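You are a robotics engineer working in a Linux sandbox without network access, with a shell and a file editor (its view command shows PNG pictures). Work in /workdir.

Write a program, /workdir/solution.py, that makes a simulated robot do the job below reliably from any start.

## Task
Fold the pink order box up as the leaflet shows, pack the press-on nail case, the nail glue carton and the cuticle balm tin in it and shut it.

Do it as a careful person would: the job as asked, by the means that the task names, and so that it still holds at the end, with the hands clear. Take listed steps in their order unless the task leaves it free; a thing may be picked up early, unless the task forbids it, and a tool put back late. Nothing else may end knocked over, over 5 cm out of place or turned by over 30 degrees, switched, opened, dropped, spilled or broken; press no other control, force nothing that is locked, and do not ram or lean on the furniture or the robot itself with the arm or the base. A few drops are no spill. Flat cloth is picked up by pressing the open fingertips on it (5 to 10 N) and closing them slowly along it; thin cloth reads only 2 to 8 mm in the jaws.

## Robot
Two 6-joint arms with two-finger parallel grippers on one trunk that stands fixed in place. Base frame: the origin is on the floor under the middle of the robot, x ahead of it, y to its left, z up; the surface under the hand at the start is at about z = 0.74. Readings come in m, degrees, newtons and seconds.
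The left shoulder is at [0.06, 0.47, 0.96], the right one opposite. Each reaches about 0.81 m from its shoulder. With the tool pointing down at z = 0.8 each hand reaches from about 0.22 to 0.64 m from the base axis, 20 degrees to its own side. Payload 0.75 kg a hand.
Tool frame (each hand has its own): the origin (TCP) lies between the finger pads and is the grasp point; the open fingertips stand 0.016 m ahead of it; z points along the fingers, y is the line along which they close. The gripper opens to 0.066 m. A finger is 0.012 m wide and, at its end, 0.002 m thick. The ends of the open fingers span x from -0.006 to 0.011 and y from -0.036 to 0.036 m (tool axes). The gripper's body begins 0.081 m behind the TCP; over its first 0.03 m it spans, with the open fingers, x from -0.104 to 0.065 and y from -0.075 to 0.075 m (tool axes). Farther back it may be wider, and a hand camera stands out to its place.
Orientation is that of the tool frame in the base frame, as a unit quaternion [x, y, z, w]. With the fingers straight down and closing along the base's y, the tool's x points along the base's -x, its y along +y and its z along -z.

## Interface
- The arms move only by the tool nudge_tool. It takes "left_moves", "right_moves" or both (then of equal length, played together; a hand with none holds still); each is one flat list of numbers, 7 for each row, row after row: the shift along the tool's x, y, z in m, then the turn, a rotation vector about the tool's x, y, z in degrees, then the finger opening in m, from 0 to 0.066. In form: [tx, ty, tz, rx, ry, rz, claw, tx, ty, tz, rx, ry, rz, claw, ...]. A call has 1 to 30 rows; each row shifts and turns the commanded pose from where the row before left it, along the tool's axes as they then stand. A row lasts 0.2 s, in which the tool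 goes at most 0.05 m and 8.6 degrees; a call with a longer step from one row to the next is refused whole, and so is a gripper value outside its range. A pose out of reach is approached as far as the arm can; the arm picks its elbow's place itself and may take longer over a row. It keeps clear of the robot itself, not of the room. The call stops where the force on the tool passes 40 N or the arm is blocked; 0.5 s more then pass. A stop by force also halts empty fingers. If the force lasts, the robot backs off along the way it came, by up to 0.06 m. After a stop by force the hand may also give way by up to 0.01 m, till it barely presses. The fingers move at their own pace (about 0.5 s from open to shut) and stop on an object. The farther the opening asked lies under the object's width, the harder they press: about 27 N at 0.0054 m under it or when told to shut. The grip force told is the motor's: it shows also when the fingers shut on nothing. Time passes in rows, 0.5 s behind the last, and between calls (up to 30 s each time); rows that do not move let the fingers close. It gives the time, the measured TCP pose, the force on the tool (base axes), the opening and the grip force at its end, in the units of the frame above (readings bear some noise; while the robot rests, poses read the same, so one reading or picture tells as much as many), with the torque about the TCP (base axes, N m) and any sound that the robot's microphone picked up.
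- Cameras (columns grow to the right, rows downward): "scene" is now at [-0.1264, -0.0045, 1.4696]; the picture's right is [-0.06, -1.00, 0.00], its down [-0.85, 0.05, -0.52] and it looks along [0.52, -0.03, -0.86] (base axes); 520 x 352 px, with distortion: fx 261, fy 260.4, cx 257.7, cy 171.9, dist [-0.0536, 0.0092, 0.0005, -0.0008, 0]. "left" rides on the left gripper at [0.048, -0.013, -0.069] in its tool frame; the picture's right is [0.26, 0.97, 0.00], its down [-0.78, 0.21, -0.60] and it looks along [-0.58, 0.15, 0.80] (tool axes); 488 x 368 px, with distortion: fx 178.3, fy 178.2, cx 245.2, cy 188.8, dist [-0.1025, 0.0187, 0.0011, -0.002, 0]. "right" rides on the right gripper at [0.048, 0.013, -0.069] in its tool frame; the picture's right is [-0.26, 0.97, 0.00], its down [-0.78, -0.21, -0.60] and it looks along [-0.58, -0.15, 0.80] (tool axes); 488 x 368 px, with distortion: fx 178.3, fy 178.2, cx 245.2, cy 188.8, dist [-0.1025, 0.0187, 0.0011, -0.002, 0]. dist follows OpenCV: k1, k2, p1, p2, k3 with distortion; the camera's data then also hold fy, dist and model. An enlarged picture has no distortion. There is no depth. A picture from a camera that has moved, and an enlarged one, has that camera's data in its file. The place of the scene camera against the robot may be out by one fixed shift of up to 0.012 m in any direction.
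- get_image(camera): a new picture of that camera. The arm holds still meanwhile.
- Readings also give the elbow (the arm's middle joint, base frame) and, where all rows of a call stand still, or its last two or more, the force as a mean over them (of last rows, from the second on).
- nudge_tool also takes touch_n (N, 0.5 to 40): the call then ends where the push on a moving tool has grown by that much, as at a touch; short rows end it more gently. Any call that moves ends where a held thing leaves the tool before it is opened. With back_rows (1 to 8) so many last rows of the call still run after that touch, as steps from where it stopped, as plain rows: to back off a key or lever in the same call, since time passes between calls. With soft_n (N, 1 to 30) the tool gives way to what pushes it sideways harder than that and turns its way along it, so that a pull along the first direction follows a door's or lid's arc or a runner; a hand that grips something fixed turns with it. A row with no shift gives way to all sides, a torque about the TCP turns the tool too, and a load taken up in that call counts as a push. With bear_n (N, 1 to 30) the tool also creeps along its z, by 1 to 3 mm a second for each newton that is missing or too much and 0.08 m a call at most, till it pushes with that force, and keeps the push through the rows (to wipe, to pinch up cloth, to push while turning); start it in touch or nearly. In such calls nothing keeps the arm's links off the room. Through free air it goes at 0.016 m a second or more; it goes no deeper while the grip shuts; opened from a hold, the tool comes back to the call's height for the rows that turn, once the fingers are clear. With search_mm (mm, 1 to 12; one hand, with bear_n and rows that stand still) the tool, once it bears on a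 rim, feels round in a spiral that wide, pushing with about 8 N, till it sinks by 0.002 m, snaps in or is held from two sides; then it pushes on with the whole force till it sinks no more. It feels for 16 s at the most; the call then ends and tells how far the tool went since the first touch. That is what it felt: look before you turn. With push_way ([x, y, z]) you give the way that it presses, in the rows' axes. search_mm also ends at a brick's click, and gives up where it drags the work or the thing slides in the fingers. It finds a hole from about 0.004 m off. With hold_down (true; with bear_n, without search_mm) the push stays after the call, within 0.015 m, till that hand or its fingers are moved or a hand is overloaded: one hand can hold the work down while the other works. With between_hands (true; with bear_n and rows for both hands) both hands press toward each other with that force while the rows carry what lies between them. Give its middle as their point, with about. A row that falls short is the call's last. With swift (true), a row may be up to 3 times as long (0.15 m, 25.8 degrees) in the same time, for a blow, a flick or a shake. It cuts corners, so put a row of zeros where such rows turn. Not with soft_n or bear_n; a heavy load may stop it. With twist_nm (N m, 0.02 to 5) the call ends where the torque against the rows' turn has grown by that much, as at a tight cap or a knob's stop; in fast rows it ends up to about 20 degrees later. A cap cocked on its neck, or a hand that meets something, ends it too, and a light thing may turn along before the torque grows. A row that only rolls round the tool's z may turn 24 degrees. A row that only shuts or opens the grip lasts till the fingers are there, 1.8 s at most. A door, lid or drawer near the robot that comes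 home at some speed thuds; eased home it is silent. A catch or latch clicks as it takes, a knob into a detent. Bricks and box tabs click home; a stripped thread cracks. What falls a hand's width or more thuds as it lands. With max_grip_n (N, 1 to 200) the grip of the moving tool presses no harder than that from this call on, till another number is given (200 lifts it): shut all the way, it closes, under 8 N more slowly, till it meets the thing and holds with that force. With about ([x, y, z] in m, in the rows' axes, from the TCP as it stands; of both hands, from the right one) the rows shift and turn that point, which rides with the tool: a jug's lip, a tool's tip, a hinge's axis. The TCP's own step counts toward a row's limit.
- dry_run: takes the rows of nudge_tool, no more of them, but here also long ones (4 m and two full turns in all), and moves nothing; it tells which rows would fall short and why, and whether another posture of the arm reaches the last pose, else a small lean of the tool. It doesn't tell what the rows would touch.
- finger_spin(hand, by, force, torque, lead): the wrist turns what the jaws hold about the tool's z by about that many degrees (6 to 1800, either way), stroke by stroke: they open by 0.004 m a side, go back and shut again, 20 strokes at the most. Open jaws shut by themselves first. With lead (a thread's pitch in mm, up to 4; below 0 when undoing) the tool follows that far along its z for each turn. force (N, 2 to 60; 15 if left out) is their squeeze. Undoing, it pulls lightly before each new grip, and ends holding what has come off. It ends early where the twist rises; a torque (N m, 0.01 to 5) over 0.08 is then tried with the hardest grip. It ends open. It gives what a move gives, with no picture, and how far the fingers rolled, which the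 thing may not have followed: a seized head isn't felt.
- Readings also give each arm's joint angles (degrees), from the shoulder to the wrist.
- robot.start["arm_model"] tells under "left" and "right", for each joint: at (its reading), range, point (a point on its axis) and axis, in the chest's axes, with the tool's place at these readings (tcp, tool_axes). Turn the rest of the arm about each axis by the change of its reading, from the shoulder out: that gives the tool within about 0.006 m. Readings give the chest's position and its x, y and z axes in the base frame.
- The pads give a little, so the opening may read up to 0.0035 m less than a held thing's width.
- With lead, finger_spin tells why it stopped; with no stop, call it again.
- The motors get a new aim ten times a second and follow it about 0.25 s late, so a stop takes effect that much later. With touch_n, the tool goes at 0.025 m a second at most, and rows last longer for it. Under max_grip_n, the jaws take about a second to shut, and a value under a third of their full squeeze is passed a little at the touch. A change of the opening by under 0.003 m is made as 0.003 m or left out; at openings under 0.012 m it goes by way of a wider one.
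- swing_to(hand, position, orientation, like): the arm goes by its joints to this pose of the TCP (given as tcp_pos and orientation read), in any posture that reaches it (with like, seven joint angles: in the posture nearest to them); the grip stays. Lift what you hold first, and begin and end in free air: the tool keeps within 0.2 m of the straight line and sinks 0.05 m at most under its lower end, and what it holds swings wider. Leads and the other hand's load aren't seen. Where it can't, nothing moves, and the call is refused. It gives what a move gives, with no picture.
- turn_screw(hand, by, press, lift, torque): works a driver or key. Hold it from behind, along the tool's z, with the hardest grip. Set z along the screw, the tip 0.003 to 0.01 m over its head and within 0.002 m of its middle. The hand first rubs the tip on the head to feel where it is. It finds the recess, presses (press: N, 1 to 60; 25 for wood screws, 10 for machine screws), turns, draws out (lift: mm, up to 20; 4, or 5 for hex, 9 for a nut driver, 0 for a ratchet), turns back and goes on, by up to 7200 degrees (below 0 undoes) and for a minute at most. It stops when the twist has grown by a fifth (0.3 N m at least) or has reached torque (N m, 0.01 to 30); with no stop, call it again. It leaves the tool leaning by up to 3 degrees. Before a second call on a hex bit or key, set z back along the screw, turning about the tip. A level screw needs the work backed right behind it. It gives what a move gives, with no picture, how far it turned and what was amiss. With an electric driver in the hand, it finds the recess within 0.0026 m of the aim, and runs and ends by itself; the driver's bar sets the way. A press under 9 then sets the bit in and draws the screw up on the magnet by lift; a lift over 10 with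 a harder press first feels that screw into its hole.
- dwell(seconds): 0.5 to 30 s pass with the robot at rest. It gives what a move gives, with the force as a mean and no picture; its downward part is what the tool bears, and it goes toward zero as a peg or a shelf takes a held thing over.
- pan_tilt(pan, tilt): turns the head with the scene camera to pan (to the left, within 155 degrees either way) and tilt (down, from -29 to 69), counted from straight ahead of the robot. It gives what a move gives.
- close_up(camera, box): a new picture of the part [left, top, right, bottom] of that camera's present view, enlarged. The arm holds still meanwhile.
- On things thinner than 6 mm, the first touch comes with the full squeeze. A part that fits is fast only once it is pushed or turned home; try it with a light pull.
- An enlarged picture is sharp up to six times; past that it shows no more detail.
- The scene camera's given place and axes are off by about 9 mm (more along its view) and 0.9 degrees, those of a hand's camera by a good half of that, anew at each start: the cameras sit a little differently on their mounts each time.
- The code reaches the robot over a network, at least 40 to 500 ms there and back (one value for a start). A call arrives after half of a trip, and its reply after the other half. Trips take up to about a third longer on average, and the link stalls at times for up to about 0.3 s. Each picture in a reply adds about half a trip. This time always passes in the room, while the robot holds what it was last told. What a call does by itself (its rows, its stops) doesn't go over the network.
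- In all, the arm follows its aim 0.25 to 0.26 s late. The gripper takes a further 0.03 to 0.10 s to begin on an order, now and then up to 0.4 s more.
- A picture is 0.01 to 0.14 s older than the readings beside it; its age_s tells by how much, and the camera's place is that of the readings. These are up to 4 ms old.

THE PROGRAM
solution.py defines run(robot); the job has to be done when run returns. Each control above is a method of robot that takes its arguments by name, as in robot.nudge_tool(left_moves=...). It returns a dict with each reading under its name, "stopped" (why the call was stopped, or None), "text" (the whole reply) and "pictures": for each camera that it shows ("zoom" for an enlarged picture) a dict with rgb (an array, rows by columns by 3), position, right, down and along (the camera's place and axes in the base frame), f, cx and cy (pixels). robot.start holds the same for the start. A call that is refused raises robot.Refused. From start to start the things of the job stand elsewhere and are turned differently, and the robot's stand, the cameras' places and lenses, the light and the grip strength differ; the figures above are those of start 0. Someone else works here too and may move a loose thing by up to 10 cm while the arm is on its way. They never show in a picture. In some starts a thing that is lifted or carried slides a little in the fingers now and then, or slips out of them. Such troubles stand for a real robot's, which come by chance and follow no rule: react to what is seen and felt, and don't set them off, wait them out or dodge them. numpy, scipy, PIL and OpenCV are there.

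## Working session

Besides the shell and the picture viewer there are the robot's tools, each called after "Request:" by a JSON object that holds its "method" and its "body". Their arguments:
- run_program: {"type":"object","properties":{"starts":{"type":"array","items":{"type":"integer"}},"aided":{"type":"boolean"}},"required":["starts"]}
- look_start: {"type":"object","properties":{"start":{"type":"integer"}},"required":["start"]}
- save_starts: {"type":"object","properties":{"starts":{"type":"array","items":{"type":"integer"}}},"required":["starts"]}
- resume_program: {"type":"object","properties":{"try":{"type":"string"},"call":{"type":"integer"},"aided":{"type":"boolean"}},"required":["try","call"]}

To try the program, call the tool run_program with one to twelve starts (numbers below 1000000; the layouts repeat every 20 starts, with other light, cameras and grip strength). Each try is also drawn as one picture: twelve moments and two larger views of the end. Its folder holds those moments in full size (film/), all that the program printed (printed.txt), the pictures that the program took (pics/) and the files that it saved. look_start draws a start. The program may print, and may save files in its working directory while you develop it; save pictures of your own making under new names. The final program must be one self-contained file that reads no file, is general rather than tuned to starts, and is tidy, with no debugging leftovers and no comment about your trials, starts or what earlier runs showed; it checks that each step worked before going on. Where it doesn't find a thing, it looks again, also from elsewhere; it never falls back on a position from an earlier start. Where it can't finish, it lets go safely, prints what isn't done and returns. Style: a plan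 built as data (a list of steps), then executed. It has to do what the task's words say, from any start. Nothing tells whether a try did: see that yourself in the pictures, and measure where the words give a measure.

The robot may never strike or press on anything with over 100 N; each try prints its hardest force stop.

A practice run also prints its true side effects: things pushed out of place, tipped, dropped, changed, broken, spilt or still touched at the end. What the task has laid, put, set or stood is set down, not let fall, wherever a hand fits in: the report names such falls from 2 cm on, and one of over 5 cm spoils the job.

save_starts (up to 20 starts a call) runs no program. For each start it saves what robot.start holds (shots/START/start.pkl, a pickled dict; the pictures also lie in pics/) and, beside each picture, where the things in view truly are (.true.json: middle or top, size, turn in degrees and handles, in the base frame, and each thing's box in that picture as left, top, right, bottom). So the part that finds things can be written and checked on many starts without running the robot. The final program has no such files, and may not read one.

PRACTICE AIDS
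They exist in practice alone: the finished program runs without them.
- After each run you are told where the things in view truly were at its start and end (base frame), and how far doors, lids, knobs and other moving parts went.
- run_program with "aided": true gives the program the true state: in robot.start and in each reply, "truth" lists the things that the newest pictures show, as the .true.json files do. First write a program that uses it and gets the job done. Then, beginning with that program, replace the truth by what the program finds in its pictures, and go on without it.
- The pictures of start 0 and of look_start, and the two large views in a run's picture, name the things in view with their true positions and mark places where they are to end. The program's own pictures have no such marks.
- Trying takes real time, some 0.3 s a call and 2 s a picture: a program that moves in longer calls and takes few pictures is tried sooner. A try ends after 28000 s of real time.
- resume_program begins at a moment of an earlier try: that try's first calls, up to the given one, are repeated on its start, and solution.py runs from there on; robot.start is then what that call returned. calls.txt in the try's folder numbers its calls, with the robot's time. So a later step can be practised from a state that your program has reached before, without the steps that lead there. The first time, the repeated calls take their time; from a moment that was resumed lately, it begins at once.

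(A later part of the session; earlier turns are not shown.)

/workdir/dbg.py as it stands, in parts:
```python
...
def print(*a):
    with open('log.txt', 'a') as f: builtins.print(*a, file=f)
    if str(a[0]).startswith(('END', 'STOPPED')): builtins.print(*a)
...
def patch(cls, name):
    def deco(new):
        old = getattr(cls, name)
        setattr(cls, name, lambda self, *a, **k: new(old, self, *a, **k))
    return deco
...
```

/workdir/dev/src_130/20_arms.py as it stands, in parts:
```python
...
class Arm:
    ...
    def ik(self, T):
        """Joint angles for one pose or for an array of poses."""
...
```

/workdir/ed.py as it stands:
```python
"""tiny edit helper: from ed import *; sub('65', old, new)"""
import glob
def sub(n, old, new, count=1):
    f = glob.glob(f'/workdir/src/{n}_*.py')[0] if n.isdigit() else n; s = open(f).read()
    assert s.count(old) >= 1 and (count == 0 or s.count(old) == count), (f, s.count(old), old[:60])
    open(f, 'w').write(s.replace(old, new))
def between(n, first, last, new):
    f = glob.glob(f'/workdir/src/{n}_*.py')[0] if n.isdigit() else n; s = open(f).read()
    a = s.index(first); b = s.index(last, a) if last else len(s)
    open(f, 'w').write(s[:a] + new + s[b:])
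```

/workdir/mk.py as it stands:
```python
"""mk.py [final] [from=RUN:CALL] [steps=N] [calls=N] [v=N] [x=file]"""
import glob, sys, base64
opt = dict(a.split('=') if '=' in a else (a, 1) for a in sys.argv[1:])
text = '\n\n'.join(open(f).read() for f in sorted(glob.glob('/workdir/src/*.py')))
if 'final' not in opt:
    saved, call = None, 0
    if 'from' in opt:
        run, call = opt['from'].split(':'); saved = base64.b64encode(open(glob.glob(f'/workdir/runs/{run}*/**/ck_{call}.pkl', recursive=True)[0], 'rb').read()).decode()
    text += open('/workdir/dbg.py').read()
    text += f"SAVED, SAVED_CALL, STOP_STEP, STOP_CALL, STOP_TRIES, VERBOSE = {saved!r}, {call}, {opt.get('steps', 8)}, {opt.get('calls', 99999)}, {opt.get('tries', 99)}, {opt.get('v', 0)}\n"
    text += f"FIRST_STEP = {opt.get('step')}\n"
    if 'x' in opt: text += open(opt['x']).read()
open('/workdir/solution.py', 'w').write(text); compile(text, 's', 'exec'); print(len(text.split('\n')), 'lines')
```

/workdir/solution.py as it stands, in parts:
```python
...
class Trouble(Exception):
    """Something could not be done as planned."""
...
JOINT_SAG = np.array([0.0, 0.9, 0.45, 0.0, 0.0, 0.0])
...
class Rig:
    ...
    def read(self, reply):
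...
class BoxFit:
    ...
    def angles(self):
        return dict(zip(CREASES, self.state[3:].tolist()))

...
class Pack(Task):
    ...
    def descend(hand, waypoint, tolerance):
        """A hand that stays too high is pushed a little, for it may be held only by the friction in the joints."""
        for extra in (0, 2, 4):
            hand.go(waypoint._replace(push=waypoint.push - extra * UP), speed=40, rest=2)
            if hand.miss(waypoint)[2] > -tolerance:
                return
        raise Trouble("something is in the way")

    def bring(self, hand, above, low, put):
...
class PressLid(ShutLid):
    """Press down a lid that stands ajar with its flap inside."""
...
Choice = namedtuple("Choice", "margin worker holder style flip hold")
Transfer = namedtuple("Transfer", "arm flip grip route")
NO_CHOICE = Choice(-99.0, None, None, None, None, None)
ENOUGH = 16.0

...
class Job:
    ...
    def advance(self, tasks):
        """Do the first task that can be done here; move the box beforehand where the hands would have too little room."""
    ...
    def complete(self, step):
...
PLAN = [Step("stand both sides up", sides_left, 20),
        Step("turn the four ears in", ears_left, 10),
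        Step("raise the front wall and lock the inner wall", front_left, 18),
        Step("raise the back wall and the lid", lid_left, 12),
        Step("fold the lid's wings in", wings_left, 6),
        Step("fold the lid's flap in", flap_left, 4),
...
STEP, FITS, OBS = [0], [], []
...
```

```bash
cd /workdir && grep -v "in box" runs/135_start91/log.txt
```

```text
  D [ 1.6 -1.6 -0.6]
  see 850 [0.93] mv 0 err [-0. -0.  0.] 
1 press-on nail case [579.3  -5.5  41. ] 8.0 0.75
1 nail glue carton [543.  29.  38.] 8.0 0.83
1 cuticle balm tin [495.  88.   0.] 8.0 0.82
0 press-on nail case [578.9  -5.9  41. ] 8.0 0.75
0 nail glue carton [543.  29.  38.] 8.0 0.83
0 cuticle balm tin [495.  88.   0.] 8.0 0.82
1 press-on nail case [577.5  -4.6  42. ] 8.0 0.74
1 nail glue carton [541.  31.  38.] 8.0 0.82
1 cuticle balm tin [491.  86.   0.] 8.0 0.47
0 press-on nail case [577.3  -3.5  42. ] 8.0 0.74
0 nail glue carton [540.  31.  40.] 8.0 0.82
0 cuticle balm tin [491.  86.   0.] 8.0 0.47
@866 t1962 press-on nail case: R(-30, 0, 0, 28.0)0 m10 cpu 0
  see 869 [0.93] mv 0 err [0.  0.2 0. ] 
   go 875 r z 36 miss [ 0.6 -1.5  1.5] push [0. 0. 0.] gap 63.0 G 0.1
   go 876 r z 14 miss [  3.8   1.3 -11.3] push [0. 0. 0.] gap 63.0 G 0.1
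   go 877 r z 14 miss [ 3.9  0.2 -9.6] push [ 0.  0. -2.] gap 63.0 G 0.0
   go 878 r z 14 miss [ 0.2 -2.4 -0.2] push [ 0.  0. -4.] gap 63.0 G 0.1
   grip 882 45.4
   take 45.4
   go 885 r z 14 miss [ 12.8 -18.6  -0.9] push [0. 0. 0.] gap 45.2 G 7.0
   grip 886 60.1
   go 887 r z 14 miss [ 1.7  2.7 -9.2] push [0. 0. 0.] gap 60.1 G 0.1
   go 888 r z 14 miss [ 1.9  2.1 -8.9] push [ 0.  0. -2.] gap 60.1 G 0.0
   go 889 r z 14 miss [-0.1  0.8 -4.1] push [ 0.  0. -4.] gap 60.1 G 0.1
   grip 894 45.2
   take 45.2
   # 895 ['stopped in row 4 (right hand): the held thing left the tool; the commanded pose is now the measured one']
   go 897 r z 76 miss [ 2.9  1.6 -1.9] push [0. 0. 0.] gap 2.7 G 0.1
Trouble with the press-on nail case: it slipped out of the right hand.
  see 902 [0.9] mv 0 err [ 0.1 -0.1  0. ] 
STOPPED debug stop step 6 call 905
```

```bash
cd /workdir && grep -B2 -E "Trouble with the (press|nail|cuticle).*slipped" runs/*/log.txt runs/*/printed.txt 2>/dev/null | cut -c1-220 | head -50; grep -E "^(87[4-9]|88[0-9]|89[0-7])" runs/135_start91/calls.txt | cut -c1-200
```

```text
runs/130_start88/log.txt-@911 t2110 cuticle balm tin: L(12, 30, 180)1 m22 cpu 0
runs/130_start88/log.txt-   # 920 ['stopped in row 5 (left hand): the held thing left the tool; the commanded pose is now the measured one']
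runs/130_start88/log.txt:Trouble with the cuticle balm tin: it slipped out of the left hand.
--
runs/133_start91/log.txt-   # 941 ['stopped in row 4 (right hand): the held thing left the tool; the commanded pose is now the measured one']
runs/133_start91/log.txt-   go 943 r z 76 miss [-0.1  1.3  6.1] push [0. 0. 0.] gap 0.0 G 18.7
runs/133_start91/log.txt:Trouble with the press-on nail case: it slipped out of the right hand.
--
runs/135_start91/log.txt-   # 895 ['stopped in row 4 (right hand): the held thing left the tool; the commanded pose is now the measured one']
runs/135_start91/log.txt-   go 897 r z 76 miss [ 2.9  1.6 -1.9] push [0. 0. 0.] gap 2.7 G 0.1
runs/135_start91/log.txt:Trouble with the press-on nail case: it slipped out of the right hand.
--
runs/092_start20/printed.txt-@914 t2050 press-on nail case: R(-22, 0, 0)0 m16 cpu 0
runs/092_start20/printed.txt-   # 930 ['stopped in row 4 (right hand): the held thing left the tool; the commanded pose is now the measured one']
runs/092_start20/printed.txt:Trouble with the press-on nail case: it slipped out of the right hand.
--
runs/133_start91/printed.txt-   # 941 ['stopped in row 4 (right hand): the held thing left the tool; the commanded pose is now the measured one']
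runs/133_start91/printed.txt-   go 943 r z 76 miss [-0.1  1.3  6.1] push [0. 0. 0.] gap 0.0 G 18.7
runs/133_start91/printed.txt:Trouble with the press-on nail case: it slipped out of the right hand.
874 1979.0 s nudge_tool
875 1980.0 s nudge_tool
876 1981.6 s nudge_tool
877 1982.8 s nudge_tool
878 1984.0 s nudge_tool
879 1985.0 s nudge_tool
880 1986.0 s nudge_tool
881 1987.0 s nudge_tool
882 1989.7 s nudge_tool
883 1991.3 s nudge_tool
884 1992.3 s nudge_tool
885 1993.4 s nudge_tool
886 1995.2 s nudge_tool
887 1997.0 s nudge_tool
888 1998.2 s nudge_tool
889 1999.3 s nudge_tool
890 2000.3 s nudge_tool
891 2001.3 s nudge_tool
892 2002.3 s nudge_tool
893 2003.3 s nudge_tool
894 2005.9 s nudge_tool
895 2007.9 s nudge_tool
896 2008.7 s swing_to
897 2009.5 s swing_to
```

```bash
cd /workdir && cat > x15.py <<'E'
@patch(Rig, 'send')
def _(old, rig, tracks, **k):
    n = old(rig, tracks, **k)
    for a in tracks: print('      q', rig.robot.n, a.goal.round(), 'q-goal', a.q - a.goal, 'q-told', a.q - a.ik(a.told), 'sag', a.sag, 'F', rig.robot.reply[a.name + '_force'])
    return n
E
python3 mk.py from=130_start91:849 v=2 x=x15.py steps=7 calls=880
```

```text
2581 lines
```

Request:
{"method": "resume_program", "body": {"try": "130_start91", "call": 849, "aided": true}}

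```text
start 91: the program ran to its end; ended at 2008 s after 55 calls; force stops 0; side effects: none; picture: runs/136_start91/film.png
truly, at the start (base frame, m): pink order box middle [0.386, -0.123, 0.741], turned -130.0 degrees; press-on nail case middle [0.59, -0.03, 0.756], turned -141.0 degrees; pink order box inside top [0.387, -0.124, 0.743], turned -130.0 degrees; nail glue carton middle [0.54, 0.032, 0.756], turned -141.0 degrees; cuticle balm tin middle [0.492, 0.09, 0.756], turned -141.0 degrees; pink order box right side middle [0.318, -0.203, 0.741], turned to -0.0 degrees (shut 90.0, open 0.0); pink order box back wall middle [0.454, -0.181, 0.741], turned to -0.0 degrees (shut 90.0, open 0.0); pink order box right back ear middle [0.386, -0.261, 0.741], turned to 0.0 degrees (shut 90.0, open 0.0); pink order box front wall middle [0.317, -0.064, 0.741], turned to -0.0 degrees (shut 90.0, open 0.0); pink order box right front ear middle [0.247, -0.143, 0.741], turned to -0.0 degrees (shut 90.0, open 0.0); pink order box left side middle [0.454, -0.042, 0.741], turned to -0.0 degrees (shut 90.0, open 0.0); pink order box wall top middle [0.296, -0.047, 0.741], turned to -0.0 degrees (shut 90.0, open 0.0); pink order box lid middle [0.519, -0.236, 0.741], turned to -0.0 degrees (shut 90.0, open 0.0); pink order box left back ear middle [0.522, -0.1, 0.741], turned to 0.0 degrees (shut 90.0, open 0.0); pink order box right lid wing middle [0.46, -0.31, 0.741], turned to 0.0 degrees (shut 90.0, open 0.0); pink order box inner wall middle [0.276, -0.03, 0.741], turned to 0.0 degrees (shut 90.0, open 0.0)
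truly, at the end (base frame, m): pink order box middle [0.366, -0.098, 0.741], turned -174.0 degrees; press-on nail case middle [0.396, -0.104, 0.751], turned 99.0 degrees; pink order box inside top [0.366, -0.1, 0.743], turned -174.0 degrees; nail glue carton middle [0.54, 0.032, 0.756], turned -141.0 degrees; cuticle balm tin middle [0.492, 0.09, 0.756], turned -141.0 degrees; pink order box lid flap middle [0.384, -0.261, 0.891], turned to 55.5 degrees (shut 90.0, open 0.0); pink order box right lid wing middle [0.303, -0.23, 0.834], turned to 90.6 degrees (shut 90.0, open 0.0); pink order box lid middle [0.381, -0.235, 0.822], turned to 18.2 degrees (shut 90.0, open 0.0); pink order box left lid wing middle [0.456, -0.213, 0.834], turned to 90.4 degrees (shut 90.0, open 0.0); pink order box right back ear middle [0.319, -0.167, 0.765], turned to 89.7 degrees (shut 90.0, open 0.0); pink order box back wall middle [0.375, -0.183, 0.756], turned to 38.5 degrees (shut 90.0, open 0.0); pink order box left back ear middle [0.428, -0.155, 0.765], turned to 90.8 degrees (shut 90.0, open 0.0); pink order box right side middle [0.285, -0.107, 0.765], turned to 90.8 degrees (shut 90.0, open 0.0); order box leaflet middle [0.662, -0.423, 0.873], turned -148.0 degrees; pink order box left side middle [0.447, -0.089, 0.765], turned to 90.1 degrees (shut 90.0, open 0.0); pink order box wall top middle [0.359, -0.035, 0.788], turned to 93.9 degrees (shut 90.0, open 0.0)
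truly, parts that move: pink order box right side turns from 90 (shut) to 0 (open) degrees: -0 at the start, -0 to 90.8 on the way, 90.8 at the end; pink order box back wall turns from 90 (shut) to 0 (open) degrees: -0 at the start, -0 to 38.5 on the way, 38.5 at the end; pink order box right back ear turns from 90 (shut) to 0 (open) degrees: 0 at the start, 0 to 89.7 on the way, 89.7 at the end; pink order box front wall turns from 90 (shut) to 0 (open) degrees: -0 at the start, -0 to 89.4 on the way, 89.4 at the end; pink order box right front ear turns from 90 (shut) to 0 (open) degrees: -0 at the start, -0 to 89.6 on the way, 89.6 at the end; pink order box left side turns from 90 (shut) to 0 (open) degrees: -0 at the start, -0 to 90.2 on the way, 90.1 at the end; pink order box wall top turns from 90 (shut) to 0 (open) degrees: -0 at the start, -0 to 94 on the way, 93.9 at the end; pink order box lid turns from 90 (shut) to 0 (open) degrees: -0 at the start, -0 to 18.2 on the way, 18.2 at the end
STOPPED debug stop step 6 call 904
```

```bash
cd /workdir && grep -v "in box" runs/136_start91/log.txt | tr -s ' '
```

```text
@852 t0 press-on nail case: R(-30, 0, 0, 28.0)0 m10 cpu 0
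 q 853 [41. 49. 57. -2. 46. 3.] q-goal [ 0.1 0.2 -0.2 -0. 0.7 -0.1] q-told [-0.1 0.5 0.7 0.2 0.9 0.1] sag [0. 0.9 0.5 0. 0. 0. ] F [-9.4, -8.9, 1.3]
 q 854 [42. 54. 53. -2. 43. 2.] q-goal [ 0.1 -0.1 0.3 -0. 0. -0.1] q-told [-0. 0.3 1.2 0.2 0.2 0. ] sag [0. 0.9 0.5 0. 0. 0. ] F [-6.8, -5.1, 1.9]
 D [ 1.6 -1.7 -0.5]
 see 855 [0.94] mv 0 err [-0. 0. 0.] 
 q 857 [42. 57. 53. -2. 39. 2.] q-goal [ 0.1 0.1 0.1 -0. 0.4 -0.2] q-told [-0. 0.5 0.2 0.2 0.5 -0.4] sag [0. 0.9 0.5 0. 0. 0. ] F [-3.1, -0.9, 3.0]
 q 858 [42. 57. 53. -2. 39. 2.] q-goal [-0.1 0.1 -0.2 0.2 0.1 -0.1] q-told [ 0. 1.6 0.6 0.2 0.6 -0.4] sag [ 0. 0.9 0.5 -0. 0.3 -0.2] F [-5.3, -3.5, -1.3]
 go 858 r z 36 miss [ 0.4 -0.2 0.2] push [0. 0. 0.] gap 59.9 G 0.0
 q 859 [42. 60. 53. -2. 37. 2.] q-goal [-0.1 0.2 -0.1 -0.1 -0.4 0.1] q-told [ 0. 0.6 0.7 0.1 0.1 -0.2] sag [ 0. 0.9 0.5 -0. 0.3 -0.2] F [-5.8, -4.8, 2.6]
 go 859 r z 14 miss [ 1.5 -0.1 0.9] push [0. 0. 0.] gap 59.9 G 0.1
 q 860 [42. 60. 53. -2. 37. 2.] q-goal [-0. 0.2 -0.1 -0.1 -0.3 0.2] q-told [-0.1 1.7 -0.1 -0.3 -0.2 0.1] sag [ 0. 0.9 0.5 -0. 0.3 -0.2] F [6.5, 6.4, -2.8]
 q 861 [42. 60. 53. -2. 37. 2.] q-goal [ 0.1 0.2 0.2 -0.2 -0.3 0.4] q-told [-0.1 1.8 0.1 -0.5 -0.4 0.5] sag [-0. 1.1 0.3 -0.1 0.1 -0. ] F [7.5, 7.1, -2.7]
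 q 862 [42. 60. 53. -2. 37. 2.] q-goal [ 0. 0.2 -0.1 0.1 0.5 0. ] q-told [ 0.1 2. 0.7 -0.3 0.1 0.5] sag [-0. 1.2 0.3 -0.3 -0.2 0.3] F [2.2, 2.1, -2.1]
 q 863 [42. 60. 53. -2. 37. 2.] q-goal [ 0. 0.1 0.3 0.1 0. -0.1] q-told [ 0.2 2. 0.3 0.1 -0. 0.3] sag [ 0. 1.4 0.3 -0.3 -0.2 0.3] F [10.4, 11.2, -3.6]
 q 864 [42. 60. 53. -2. 37. 2.] q-goal [ 0. 0. 0.4 -0.2 -0.1 -0.1] q-told [ 0.2 2. 0.3 -0.2 -0.1 0.3] sag [ 0. 1.4 0.3 -0.3 -0.2 0.3] F [6.0, 5.7, -0.4]
 grip 864 44.8
 take 44.8
 q 865 [42. 53. 66. -2. 31. 2.] q-goal [ 0. 0.2 -0. -0.5 0.3 0.5] q-told [-0.1 2.2 -0.1 -0.6 0.3 0.7] sag [ 0. 1.4 0.3 -0.3 -0.2 0.3] F [11.1, 9.0, -0.3]
 q 866 [42. 53. 66. -2. 31. 2.] q-goal [-0. 0.1 0.4 -0.1 -0.2 -0. ] q-told [ 0.1 2.2 0.3 -0.6 0. 0.4] sag [ 0. 1.6 0.3 -0.3 0. 0.3] F [9.9, 9.7, -0.7]
 q 867 [42. 53. 66. -2. 31. 2.] q-goal [ 0. -0. 0.4 0.4 -0.2 -0.2] q-told [-0. 2.2 1.2 -0.1 -0.4 0.1] sag [ 0. 1.6 0.3 -0.3 0. 0.3] F [3.7, 4.2, -2.2]
 q 868 [42. 53. 66. -2. 31. 2.] q-goal [ 0. -0. 0.4 0.4 -0.2 -0.2] q-told [ 0.1 2.1 1.5 0.3 -0.5 -0. ] sag [ 0. 1.6 0.7 -0.3 -0.1 0.3] F [-0.1, 0.7, -1.5]
 q 869 [42. 53. 66. -2. 31. 2.] q-goal [ 0. -0.1 -0.3 -0.3 0.3 -0.1] q-told [ 0.1 1.7 1. -0.1 -0.2 -0.1] sag [ 0. 1.6 1. 0. -0.3 0.1] F [-2.9, -2.8, -2.5]
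 go 869 r z 14 miss [ 14.2 -18. -2.5] push [0. 0. 0.] gap 44.8 G 7.2
 q 870 [42. 53. 66. -2. 31. 2.] q-goal [-0. -0.1 -0.3 -0.2 0.4 -0.2] q-told [ 0.1 1.7 1.1 0. -0.1 -0.2] sag [ 0. 1.6 1. 0. -0.3 0.1] F [-3.2, -2.9, 0.1]
 grip 870 60.8
 q 871 [42. 60. 53. -2. 37. 2.] q-goal [-0. -0.5 -0.4 0.1 0. -0.3] q-told [ 0.1 0.6 1. -0.1 -0.4 -0. ] sag [ 0. 1.6 1. 0. -0.3 0.1] F [-10.9, -10.6, 2.9]
 go 871 r z 14 miss [ 3.2 1.8 -8. ] push [0. 0. 0.] gap 60.8 G 0.0
 q 872 [42. 60. 53. -2. 37. 2.] q-goal [ 0. -0.2 -0.4 -0.1 0.3 -0.1] q-told [ 0.2 0.5 0.7 -0.3 -0.4 0.2] sag [ 0. 1.6 1. 0. -0.3 0.1] F [-3.9, -2.8, 1.8]
 go 872 r z 14 miss [ 2. 1.2 -5.1] push [ 0. 0. -2.] gap 60.8 G 0.3
 q 873 [42. 60. 53. -2. 37. 2.] q-goal [-0.1 0.3 -0.4 0.7 0.6 -0.7] q-told [ 0. 0.7 0.6 0.5 -0.2 -0.5] sag [ 0. 1.6 1. 0. -0.3 0.1] F [-4.4, -2.9, 1.1]
 go 873 r z 14 miss [-0.5 -0.2 1.4] push [ 0. 0. -4.] gap 60.8 G 0.1
 q 874 [42. 60. 53. -2. 37. 2.] q-goal [-0.1 0.3 -0.2 0.2 0.8 -0.5] q-told [-0.2 1.8 -0.1 0.4 0.2 -0.5] sag [ 0. 1.6 1. 0. -0.3 0.1] F [9.0, 8.4, -1.8]
 q 875 [42. 60. 53. -2. 37. 2.] q-goal [ 0. 0.3 0. -0.2 0.4 -0.1] q-told [-0.1 2. 0. 0.1 0.5 -0.5] sag [-0. 1.8 0.8 0.2 0.3 -0.2] F [5.9, 6.9, -3.5]
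 q 876 [42. 60. 53. -2. 37. 2.] q-goal [0. 0.2 0. 0.1 0.1 0.4] q-told [ 0.1 2.1 0.4 -0. 0.5 -0.1] sag [-0. 2. 0.8 0.2 0.6 -0.3] F [-3.0, -2.2, -2.4]
 q 877 [42. 60. 53. -2. 37. 2.] q-goal [ 0. 0.3 -0.3 -0.2 -0.2 0.2] q-told [ 0.1 2.3 0.3 0.2 0.2 -0. ] sag [-0. 2.1 0.8 0.2 0.7 -0.3] F [10.4, 9.9, -4.7]
 q 878 [42. 60. 53. -2. 37. 2.] q-goal [ 0. 0.1 -0.2 -0.3 -0. 0.3] q-told [0.1 2.2 0.4 0.1 0.4 0.1] sag [-0. 2.1 0.8 0.2 0.7 -0.3] F [3.0, 3.4, -0.3]
 grip 878 44.8
 take 44.8
 q 879 [42. 54. 52. -2. 44. 2.] q-goal [-0. -0.4 0. 0.1 -0.7 0.1] q-told [ 0.1 2.2 1.3 0. -0.2 -0.1] sag [-0. 2.1 0.8 0.2 0.7 -0.3] F [5.9, 5.7, -4.9]
 go 879 r z 76 miss [ 15.4 -16.8 -6. ] push [0. 0. 0.] gap 44.8 G 6.1
 q 880 [ 56. 56. 48. -21. 99. 141.] q-goal [ 0. -1. -0.6 -0.2 -0.5 0.4] q-told [-0.1 0.5 0.6 0.2 0. -0. ] sag [-0. 2.1 0.8 0.2 0.7 -0.3] F [-8.0, -12.6, 0.5]
 q 881 [ 56. 56. 48. -21. 99. 141.] q-goal [ 0. -1. -0.6 -0.2 -0.5 0.4] q-told [-0.1 0.5 0.6 0.2 0. -0. ] sag [-0. 2.1 0.8 0.2 0.7 -0.3] F [-3.6, -6.2, 0.5]
 q 882 [ 56. 56. 48. -21. 99. 141.] q-goal [ 0. -0.6 0. -0.1 -0.5 0.5] q-told [ 0.1 0.1 0.4 -0.2 -0.4 0.3] sag [-0. 1.3 0.8 0.2 0.3 -0.3] F [1.3, 1.1, 2.0]
 q 883 [ 56. 56. 48. -21. 99. 141.] q-goal [ 0. 0.3 0.1 0.1 0.2 -0. ] q-told [ 0.1 0.5 0.6 -0. -0. 0.2] sag [-0. 0.8 0.8 0.1 -0.1 0. ] F [-3.7, -4.0, 1.7]
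 q 884 [ 56. 56. 48. -21. 99. 141.] q-goal [-0. 0.3 -0.2 0.1 -0.2 -0. ] q-told [ 0.1 1.6 1. 0.4 -0.1 0. ] sag [ 0. 0.8 0.8 0.1 -0.1 0. ] F [-2.1, -2.7, -2.7]
 q 885 [ 56. 56. 48. -21. 99. 141.] q-goal [-0. 0.2 -0.2 -0.2 -0.1 -0. ] q-told [-0. 1.8 0.2 0.1 -0.4 -0.1] sag [-0. 1. 0.8 0.2 -0.1 0. ] F [5.5, 6.9, -3.6]
 q 886 [ 56. 62. 49. -21. 93. 143.] q-goal [-0. 0.1 -0.7 0.1 0.3 -0.4] q-told [ 0. 0.6 0.5 0. 0.4 -0.5] sag [-0. 1. 0.8 0.2 -0.1 0. ] F [-7.9, -11.1, 2.3]
 go 886 r z 18 miss [-21.1 1.8 -1.8] push [0. 0. 0.] gap 44.8 G 6.5
 q 887 [ 56. 62. 49. -21. 93. 143.] q-goal [-0.1 0. -0.8 0.1 0.3 -0.5] q-told [-0. 0.5 0.5 0.1 0.3 -0.6] sag [-0. 1. 0.8 0.2 -0.1 0. ] F [-5.5, -7.9, 2.4]
 q 888 [ 56. 62. 49. -21. 93. 143.] q-goal [-0. 0. -0.3 0. -0.4 0.6] q-told [-0.2 0.9 0. 0.4 -0.1 0.1] sag [-0. 1. 0.8 0.2 0.1 -0.3] F [4.2, 7.0, -0.7]
 q 889 [ 56. 62. 49. -21. 93. 143.] q-goal [-0. 0.1 -0.3 -0.2 -0.1 0.3] q-told [-0.2 1. -0.2 0.2 -0.2 0.1] sag [-0. 1. 0.5 0.2 0.1 -0.3] F [0.1, -0.1, 0.1]
 q 890 [ 56. 62. 49. -21. 93. 143.] q-goal [-0. -0. 1. -0.2 -0.4 0.1] q-told [-0.2 1.5 0.8 -0.3 -0.5 0.1] sag [-0.1 1. 0.3 0.2 0. -0.1] F [8.0, 10.7, -4.4]
 q 891 [ 56. 62. 49. -21. 93. 143.] q-goal [ 0.1 -0.1 0.8 0. -0.2 0.2] q-told [-0.1 1.2 1.5 -0.2 -0.7 0.3] sag [-0.1 1. 0.3 -0. -0.3 -0. ] F [-2.2, -4.7, -3.1]
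 go 891 r z 16 miss [-24.6 -1.6 1.9] push [0. 0. 0.] gap 44.8 G 6.6
 q 892 [ 56. 62. 49. -21. 92. 143.] q-goal [ 0. -0.3 0.4 0.2 -0.2 0.3] q-told [-0.2 -0. 1. -0.1 -0.2 0.2] sag [-0.1 1. 0.3 -0. -0.3 -0. ] F [-7.6, -11.7, 5.5]
 go 892 r z 8 miss [-23. 0.6 -1. ] push [-0. -0. -1.5] gap 44.8 G 6.3
 q 893 [ 56. 62. 49. -21. 92. 143.] q-goal [ 0.1 -0.1 0.3 0.2 -0.1 0.3] q-told [-0.1 0.4 1. 0. -0.2 0.2] sag [-0.1 1. 0.3 -0. -0.3 -0. ] F [-5.9, -11.5, 1.9]
 go 893 r z 8 miss [-1.4 0.5 0.6] push [0. 0. 0.] gap 52.9 G 0.0
 q 894 [ 56. 62. 49. -21. 92. 143.] q-goal [ 0.1 -0. 0.2 0.2 -0.1 0.3] q-told [-0.1 0.4 0.9 0. -0.2 0.2] sag [-0.1 1. 0.3 -0. -0.3 -0. ] F [-6.7, -9.7, 2.1]
 grip 894 52.9
 q 895 [ 56. 56. 48. -21. 99. 141.] q-goal [0. 0.6 0.3 0.1 0. 0.2] q-told [-0.2 2.1 1. 0.3 -0.4 0.3] sag [-0.1 1. 0.3 -0. -0.3 -0. ] F [2.7, 3.0, -4.8]
 go 895 r z 76 miss [-2.3 -1.6 5.8] push [0. 0. 0.] gap 52.9 G 0.2
 q 896 [ 27. -2. 102. -6. 86. 49.] q-goal [ 0.1 -0.3 0. 0.1 0.2 -0. ] q-told [ 0.1 1.3 -0.1 -0.1 0.1 0.1] sag [-0.1 1. 0.3 -0. -0.3 -0. ] F [7.5, 4.6, 2.4]
 q 897 [ 18. -22. 120. -1. 82. 18.] q-goal [-0.1 -0.7 0.2 0.2 0.2 -0.3] q-told [-0.1 0.9 0. -0. 0.1 -0.2] sag [-0.1 1. 0.3 -0. -0.3 -0. ] F [5.5, 2.1, 2.2]
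 see 899 [0.88] mv 3 err [ 0.2 -0.3 0.1] 
STOPPED debug stop step 6 call 904
```

```bash
cd /workdir && cat > e.py <<'E'
from ed import *
sub('65','''"""A hand that stays too high is pushed a little, for it may be held only by the friction in the joints."""''','''"""A hand that stays too high loses its trim and is pushed a little, for only the joints' friction may be holding it."""''')
sub('65','''                return
        raise Trouble("something is in the way")''','''                return
            hand.arm.sag = JOINT_SAG
        raise Trouble("something is in the way")''')
E
python3 e.py && python3 mk.py final && python3 - <<'E'
import ast,re,collections
src=open('solution.py').read(); t=ast.parse(src)
defs=set()
for n in ast.walk(t):
    if isinstance(n,(ast.FunctionDef,ast.ClassDef)): defs.add(n.name)
    if isinstance(n,ast.Name) and isinstance(n.ctx,ast.Store): defs.add(n.id)
    if isinstance(n,ast.Attribute) and isinstance(n.ctx,ast.Store): defs.add(n.attr)
used={n.id for n in ast.walk(t) if isinstance(n,ast.Name) and isinstance(n.ctx,ast.Load)}|{n.attr for n in ast.walk(t) if isinstance(n,ast.Attribute) and isinstance(n.ctx,ast.Load)}
print('unused',defs-used)
E
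grep -n "class Pack" -A100 solution.py | sed -n 1,92p | cut -d- -f2- ; cat > x16.py <<'E'
def EXTRA(job):
    job.complete(PLAN[6]); job.complete(PLAN[7]); STEP[0] = 8
    job.angles['lid'] -= 10
    job.advance([PressLid("lid ajar", job)])
E
python3 mk.py from=130_start91:849 v=0 x=x16.py
```

```text
2413 lines
unused {'_', 'NO_CHOICE'}
1636:class Pack(Task):
    """Take an article by its long sides and set it down in its place on the floor of the box.

    Between the walls a hand can lean only so far. An article whose middle it cannot reach is first drawn nearer by its end."""

    among_walls, GRIP, CARRY_Z = True, 8.0, 66.0

    def __init__(self, job, article):
        super().__init__(article.name, job)
        self.article, self.found = article, job.found[article.name]
        turns, draws = (range(0, 180, 30), [0]) if article is TIN else ([0], [0, article.length / 2 - 12])
        self.plays = {turn: self.play(turn) for turn in turns}
        self.styles = list(itertools.product((0, 12, -12, 22, -22, 30, -30), turns, (0, 180), draws))

    def play(self, turn):
        """How far to either side of the article the fingers come down: half way to a neighbour that lies near."""
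        gaps, own = np.full(2, 99.0), inverse(on_table(self.found.place + [0, 0, turn]))
        for other in ARTICLES:
            if other is not self.article and other.name in self.job.found:
                points = carry(own @ on_table(self.job.found[other.name].place), footprint(other))
                across = np.outer([-1, 1], points[np.abs(points[:, 0]) < 24, 1])
                gaps = np.minimum(gaps, across.min(1, initial=99, where=across > 0) - self.article.width / 2)
        return np.clip(gaps / 2 - 1.5, 1.5, 6.0 if self.job.contains(self.found.place) else 10.5)

    def cost(self, pitch, turn, end, draw):
        return super().cost(pitch) + 0.45 * draw + 2 * max(0, 6 - self.plays[turn].min())

    def grasp(self, place, floor, pitch, play=(4.0, 4.0), nearer=0.0):
        spot = [np.sign(pitch) * nearer - 4 * sin(pitch), (play[1] - play[0]) / 2, floor + 4 + 5 * abs(sin(pitch))]
        return Waypoint(pose([*place[:2], 0], rot_z(place[2])) @ pose(spot, jaws(90, 0, pitch)), self.article.width + sum(play))

    def fetch(self, pitch, turn, end, draw):
        grasp, drawn = (self.grasp(self.found.place + [0, 0, turn], TABLE_Z + self.found.floor, pitch, self.plays[turn], nearer)
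                        for nearer in (draw, 2 * draw))
        return [aside(grasp, (self.CARRY_Z - self.found.floor) * UP), grasp, drawn]

    def way(self, pitch, turn, end, draw):
        entry, put = (self.grasp(np.add(place, [0, 0, end]), CARD, pitch) for place in (self.article.entry, self.article.slot))
        return [aside(entry, self.CARRY_Z * UP), aside(entry, 8 * UP), put, aside(put, self.CARRY_Z * UP)]

    def pick_up(self, *style):
        return [w._replace(frame=inverse(self.job.box) @ w.frame) for w in self.fetch(*style)]

    def entry(self, *style):
        return self.pick_up(*style)[0]

    @staticmethod
    def descend(hand, waypoint, tolerance):
        """A hand that stays too high loses its trim and is pushed a little, for only the joints' friction may be holding it."""
        for extra in (0, 2, 4):
            hand.go(waypoint._replace(push=waypoint.push - extra * UP), speed=40, rest=2)
            if hand.miss(waypoint)[2] > -tolerance:
                return
            hand.arm.sag = JOINT_SAG
        raise Trouble("something is in the way")

    def bring(self, hand, above, low, put):
        """Up from where the hand is, over, and down until the article stands."""
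        here, least = inverse(self.job.box) @ hand.arm.target @ inverse(FLIPS[hand.flip]), hand.arm.gap - 5
        hand.go(Waypoint(raised(here, above.frame[2, 3] - here[2, 3]), 0.0), speed=80)
        hand.keep(least)
        hand.hop(above._replace(opening=0.0), grid([-0.5, 0.5], [-0.5, 0.5], [1]) * [self.article.length, self.article.width, 22])
        hand.rig.settle(hand.arm)
        hand.keep(least)
        self.descend(hand, low._replace(opening=0.0), 7)
        hand.go(aside(put, 6 * UP, opening=0.0), speed=20, settle=True)
        hand.keep(least)
        self.descend(hand, aside(put, -1 * UP, opening=0.0, push=-1.5 * UP), 10)
        hand.go(aside(put, -1 * UP), rest=4)
        hand.rig.grip(hand.arm, put.opening, max_grip_n=200)

    def seize(self, hand, grasp):
        self.descend(hand, grasp, 5)
        hand.rig.settle(hand.arm)
        hand.take(12, self.article.width + 6, self.GRIP)

    def perform(self, hand, *style):
        over, grasp, drawn = self.pick_up(*style)
        now = self.job.locate(self.article, hidden=True)
        if now.score > 0.45 and np.linalg.norm(now.place[:2] - self.found.place[:2]) > 6:
            raise Trouble("it has been moved")
        hand.go(aside(grasp, 22 * UP), settle=True)
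        self.seize(hand, grasp)
        if style[-1]:
            hand.go(drawn._replace(opening=0.0), speed=30, settle=True)
            hand.rig.grip(hand.arm, drawn.opening)
            self.seize(hand, grasp)
        try:
            self.bring(hand, *self.way(*style)[:3])
        except Trouble:
            if hand.arm.gap > 12:
                self.bring(hand, over, aside(grasp, 8 * UP), grasp)
2581 lines
```

Request:
{"method": "resume_program", "body": {"try": "130_start91", "call": 849, "aided": true}}

```text
start 91: the program ran to its end; ended at 2301 s after 196 calls; force stops 0; side effects: none; picture: runs/137_start91/film.png
truly, at the start (base frame, m): pink order box middle [0.386, -0.123, 0.741], turned -130.0 degrees; press-on nail case middle [0.59, -0.03, 0.756], turned -141.0 degrees; pink order box inside top [0.387, -0.124, 0.743], turned -130.0 degrees; nail glue carton middle [0.54, 0.032, 0.756], turned -141.0 degrees; cuticle balm tin middle [0.492, 0.09, 0.756], turned -141.0 degrees; pink order box right side middle [0.318, -0.203, 0.741], turned to -0.0 degrees (shut 90.0, open 0.0); pink order box back wall middle [0.454, -0.181, 0.741], turned to -0.0 degrees (shut 90.0, open 0.0); pink order box right back ear middle [0.386, -0.261, 0.741], turned to 0.0 degrees (shut 90.0, open 0.0); pink order box front wall middle [0.317, -0.064, 0.741], turned to -0.0 degrees (shut 90.0, open 0.0); pink order box right front ear middle [0.247, -0.143, 0.741], turned to -0.0 degrees (shut 90.0, open 0.0); pink order box left side middle [0.454, -0.042, 0.741], turned to -0.0 degrees (shut 90.0, open 0.0); pink order box wall top middle [0.296, -0.047, 0.741], turned to -0.0 degrees (shut 90.0, open 0.0); pink order box lid middle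 [0.519, -0.236, 0.741], turned to -0.0 degrees (shut 90.0, open 0.0); pink order box left back ear middle [0.522, -0.1, 0.741], turned to 0.0 degrees (shut 90.0, open 0.0); pink order box right lid wing middle [0.46, -0.31, 0.741], turned to 0.0 degrees (shut 90.0, open 0.0); pink order box inner wall middle [0.276, -0.03, 0.741], turned to 0.0 degrees (shut 90.0, open 0.0)
truly, at the end (base frame, m): pink order box middle [0.365, -0.099, 0.741], turned -174.0 degrees; pink order box inside top [0.365, -0.101, 0.743], turned -174.0 degrees; pink order box back wall middle [0.372, -0.167, 0.765], turned to 87.4 degrees (shut 90.0, open 0.0); pink order box right lid wing middle [0.289, -0.112, 0.769], turned to 88.9 degrees (shut 90.0, open 0.0); pink order box lid middle [0.366, -0.106, 0.786], turned to 94.7 degrees (shut 90.0, open 0.0); pink order box right side middle [0.285, -0.108, 0.765], turned to 90.8 degrees (shut 90.0, open 0.0); order box leaflet middle [0.662, -0.423, 0.873], turned -148.0 degrees; pink order box left lid wing middle [0.443, -0.096, 0.769], turned to 88.7 degrees (shut 90.0, open 0.0); pink order box left side middle [0.446, -0.091, 0.765], turned to 90.0 degrees (shut 90.0, open 0.0); pink order box wall top middle [0.358, -0.036, 0.788], turned to 93.9 degrees (shut 90.0, open 0.0); pink order box right front ear middle [0.307, -0.042, 0.765], turned to 89.6 degrees (shut 90.0, open 0.0); pink order box lid flap middle [0.359, -0.044, 0.765], turned to 84.5 degrees (shut 90.0, open 0.0); pink order box inner wall middle [0.359, -0.04, 0.765], turned to 85.6 degrees (shut 90.0, open 0.0)
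truly, parts that move: pink order box right side turns from 90 (shut) to 0 (open) degrees: -0 at the start, -0 to 90.8 on the way, 90.8 at the end; pink order box back wall turns from 90 (shut) to 0 (open) degrees: -0 at the start, -0 to 90.5 on the way, 87.4 at the end; pink order box right back ear turns from 90 (shut) to 0 (open) degrees: 0 at the start, 0 to 90 on the way, 89.4 at the end; pink order box front wall turns from 90 (shut) to 0 (open) degrees: -0 at the start, -0 to 90.6 on the way, 89.4 at the end; pink order box right front ear turns from 90 (shut) to 0 (open) degrees: -0 at the start, -0 to 90.1 on the way, 89.6 at the end; pink order box left side turns from 90 (shut) to 0 (open) degrees: -0 at the start, -0 to 90.2 on the way, 90 at the end; pink order box wall top turns from 90 (shut) to 0 (open) degrees: -0 at the start, -0 to 94 on the way, 93.9 at the end; pink order box lid turns from 90 (shut) to 0 (open) degrees: -0 at the start, -0 to 94.7 on the way, 94.7 at the end
END 1045 pics 34 t 2301.2
```

```bash
cd /workdir && cat runs/137_start91/log.txt
```

```text
@852 t0 press-on nail case: R(-30, 0, 0, 28.0)0 m10 cpu 0
  D [ 1.6 -1.7 -0.5]
@903 t2002 nail glue carton: R(-30, 0, 0, 23.0)0 m14 cpu 0
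@953 t2080 cuticle balm tin: L(22, 90, 180, 0)1 m22 cpu 0
@982 t2128 lid: R(-8, 25)1 m17 hold [-31. -60.  53.] lean 57 cpu 1
  lifted off, box shift 0.0
  see 1031 [0.9] mv 2 back 87/87 lid 96/93 flap 89
@1031 t2244 lid ajar: R(0, 25)0 m63 cpu 0
  see 1045 [0.8] mv 2 back 86/87 lid 93/95 flap 90
END 1045 pics 34 t 2301.2
```

```bash
cd /workdir && python3 - <<'E'
from ed import *
sub('70','NO_CHOICE = Choice(-99.0, None, None, None, None, None)\n','')
E
python3 mk.py final && cp -r src dev/src_138 && tail -14 solution.py
```

```text
2412 lines
        Step("shut the lid", shutting_left, 9)]


def run(robot):
    job, left = Job(robot), list(PLAN)
    try:
        if not any(job.calibrate() for _ in range(3)):
            raise Trouble("the arms could not be calibrated")
        while left:
            job.complete(left[0])
            print(f"Done: {left.pop(0).goal}.")
    except (Trouble, robot.Refused) as trouble:
        job.attempt("bringing the hands home", job.withdraw)
        print(f"Stopped: {trouble}. Not done: {'; '.join(step.goal for step in left)}.")
```

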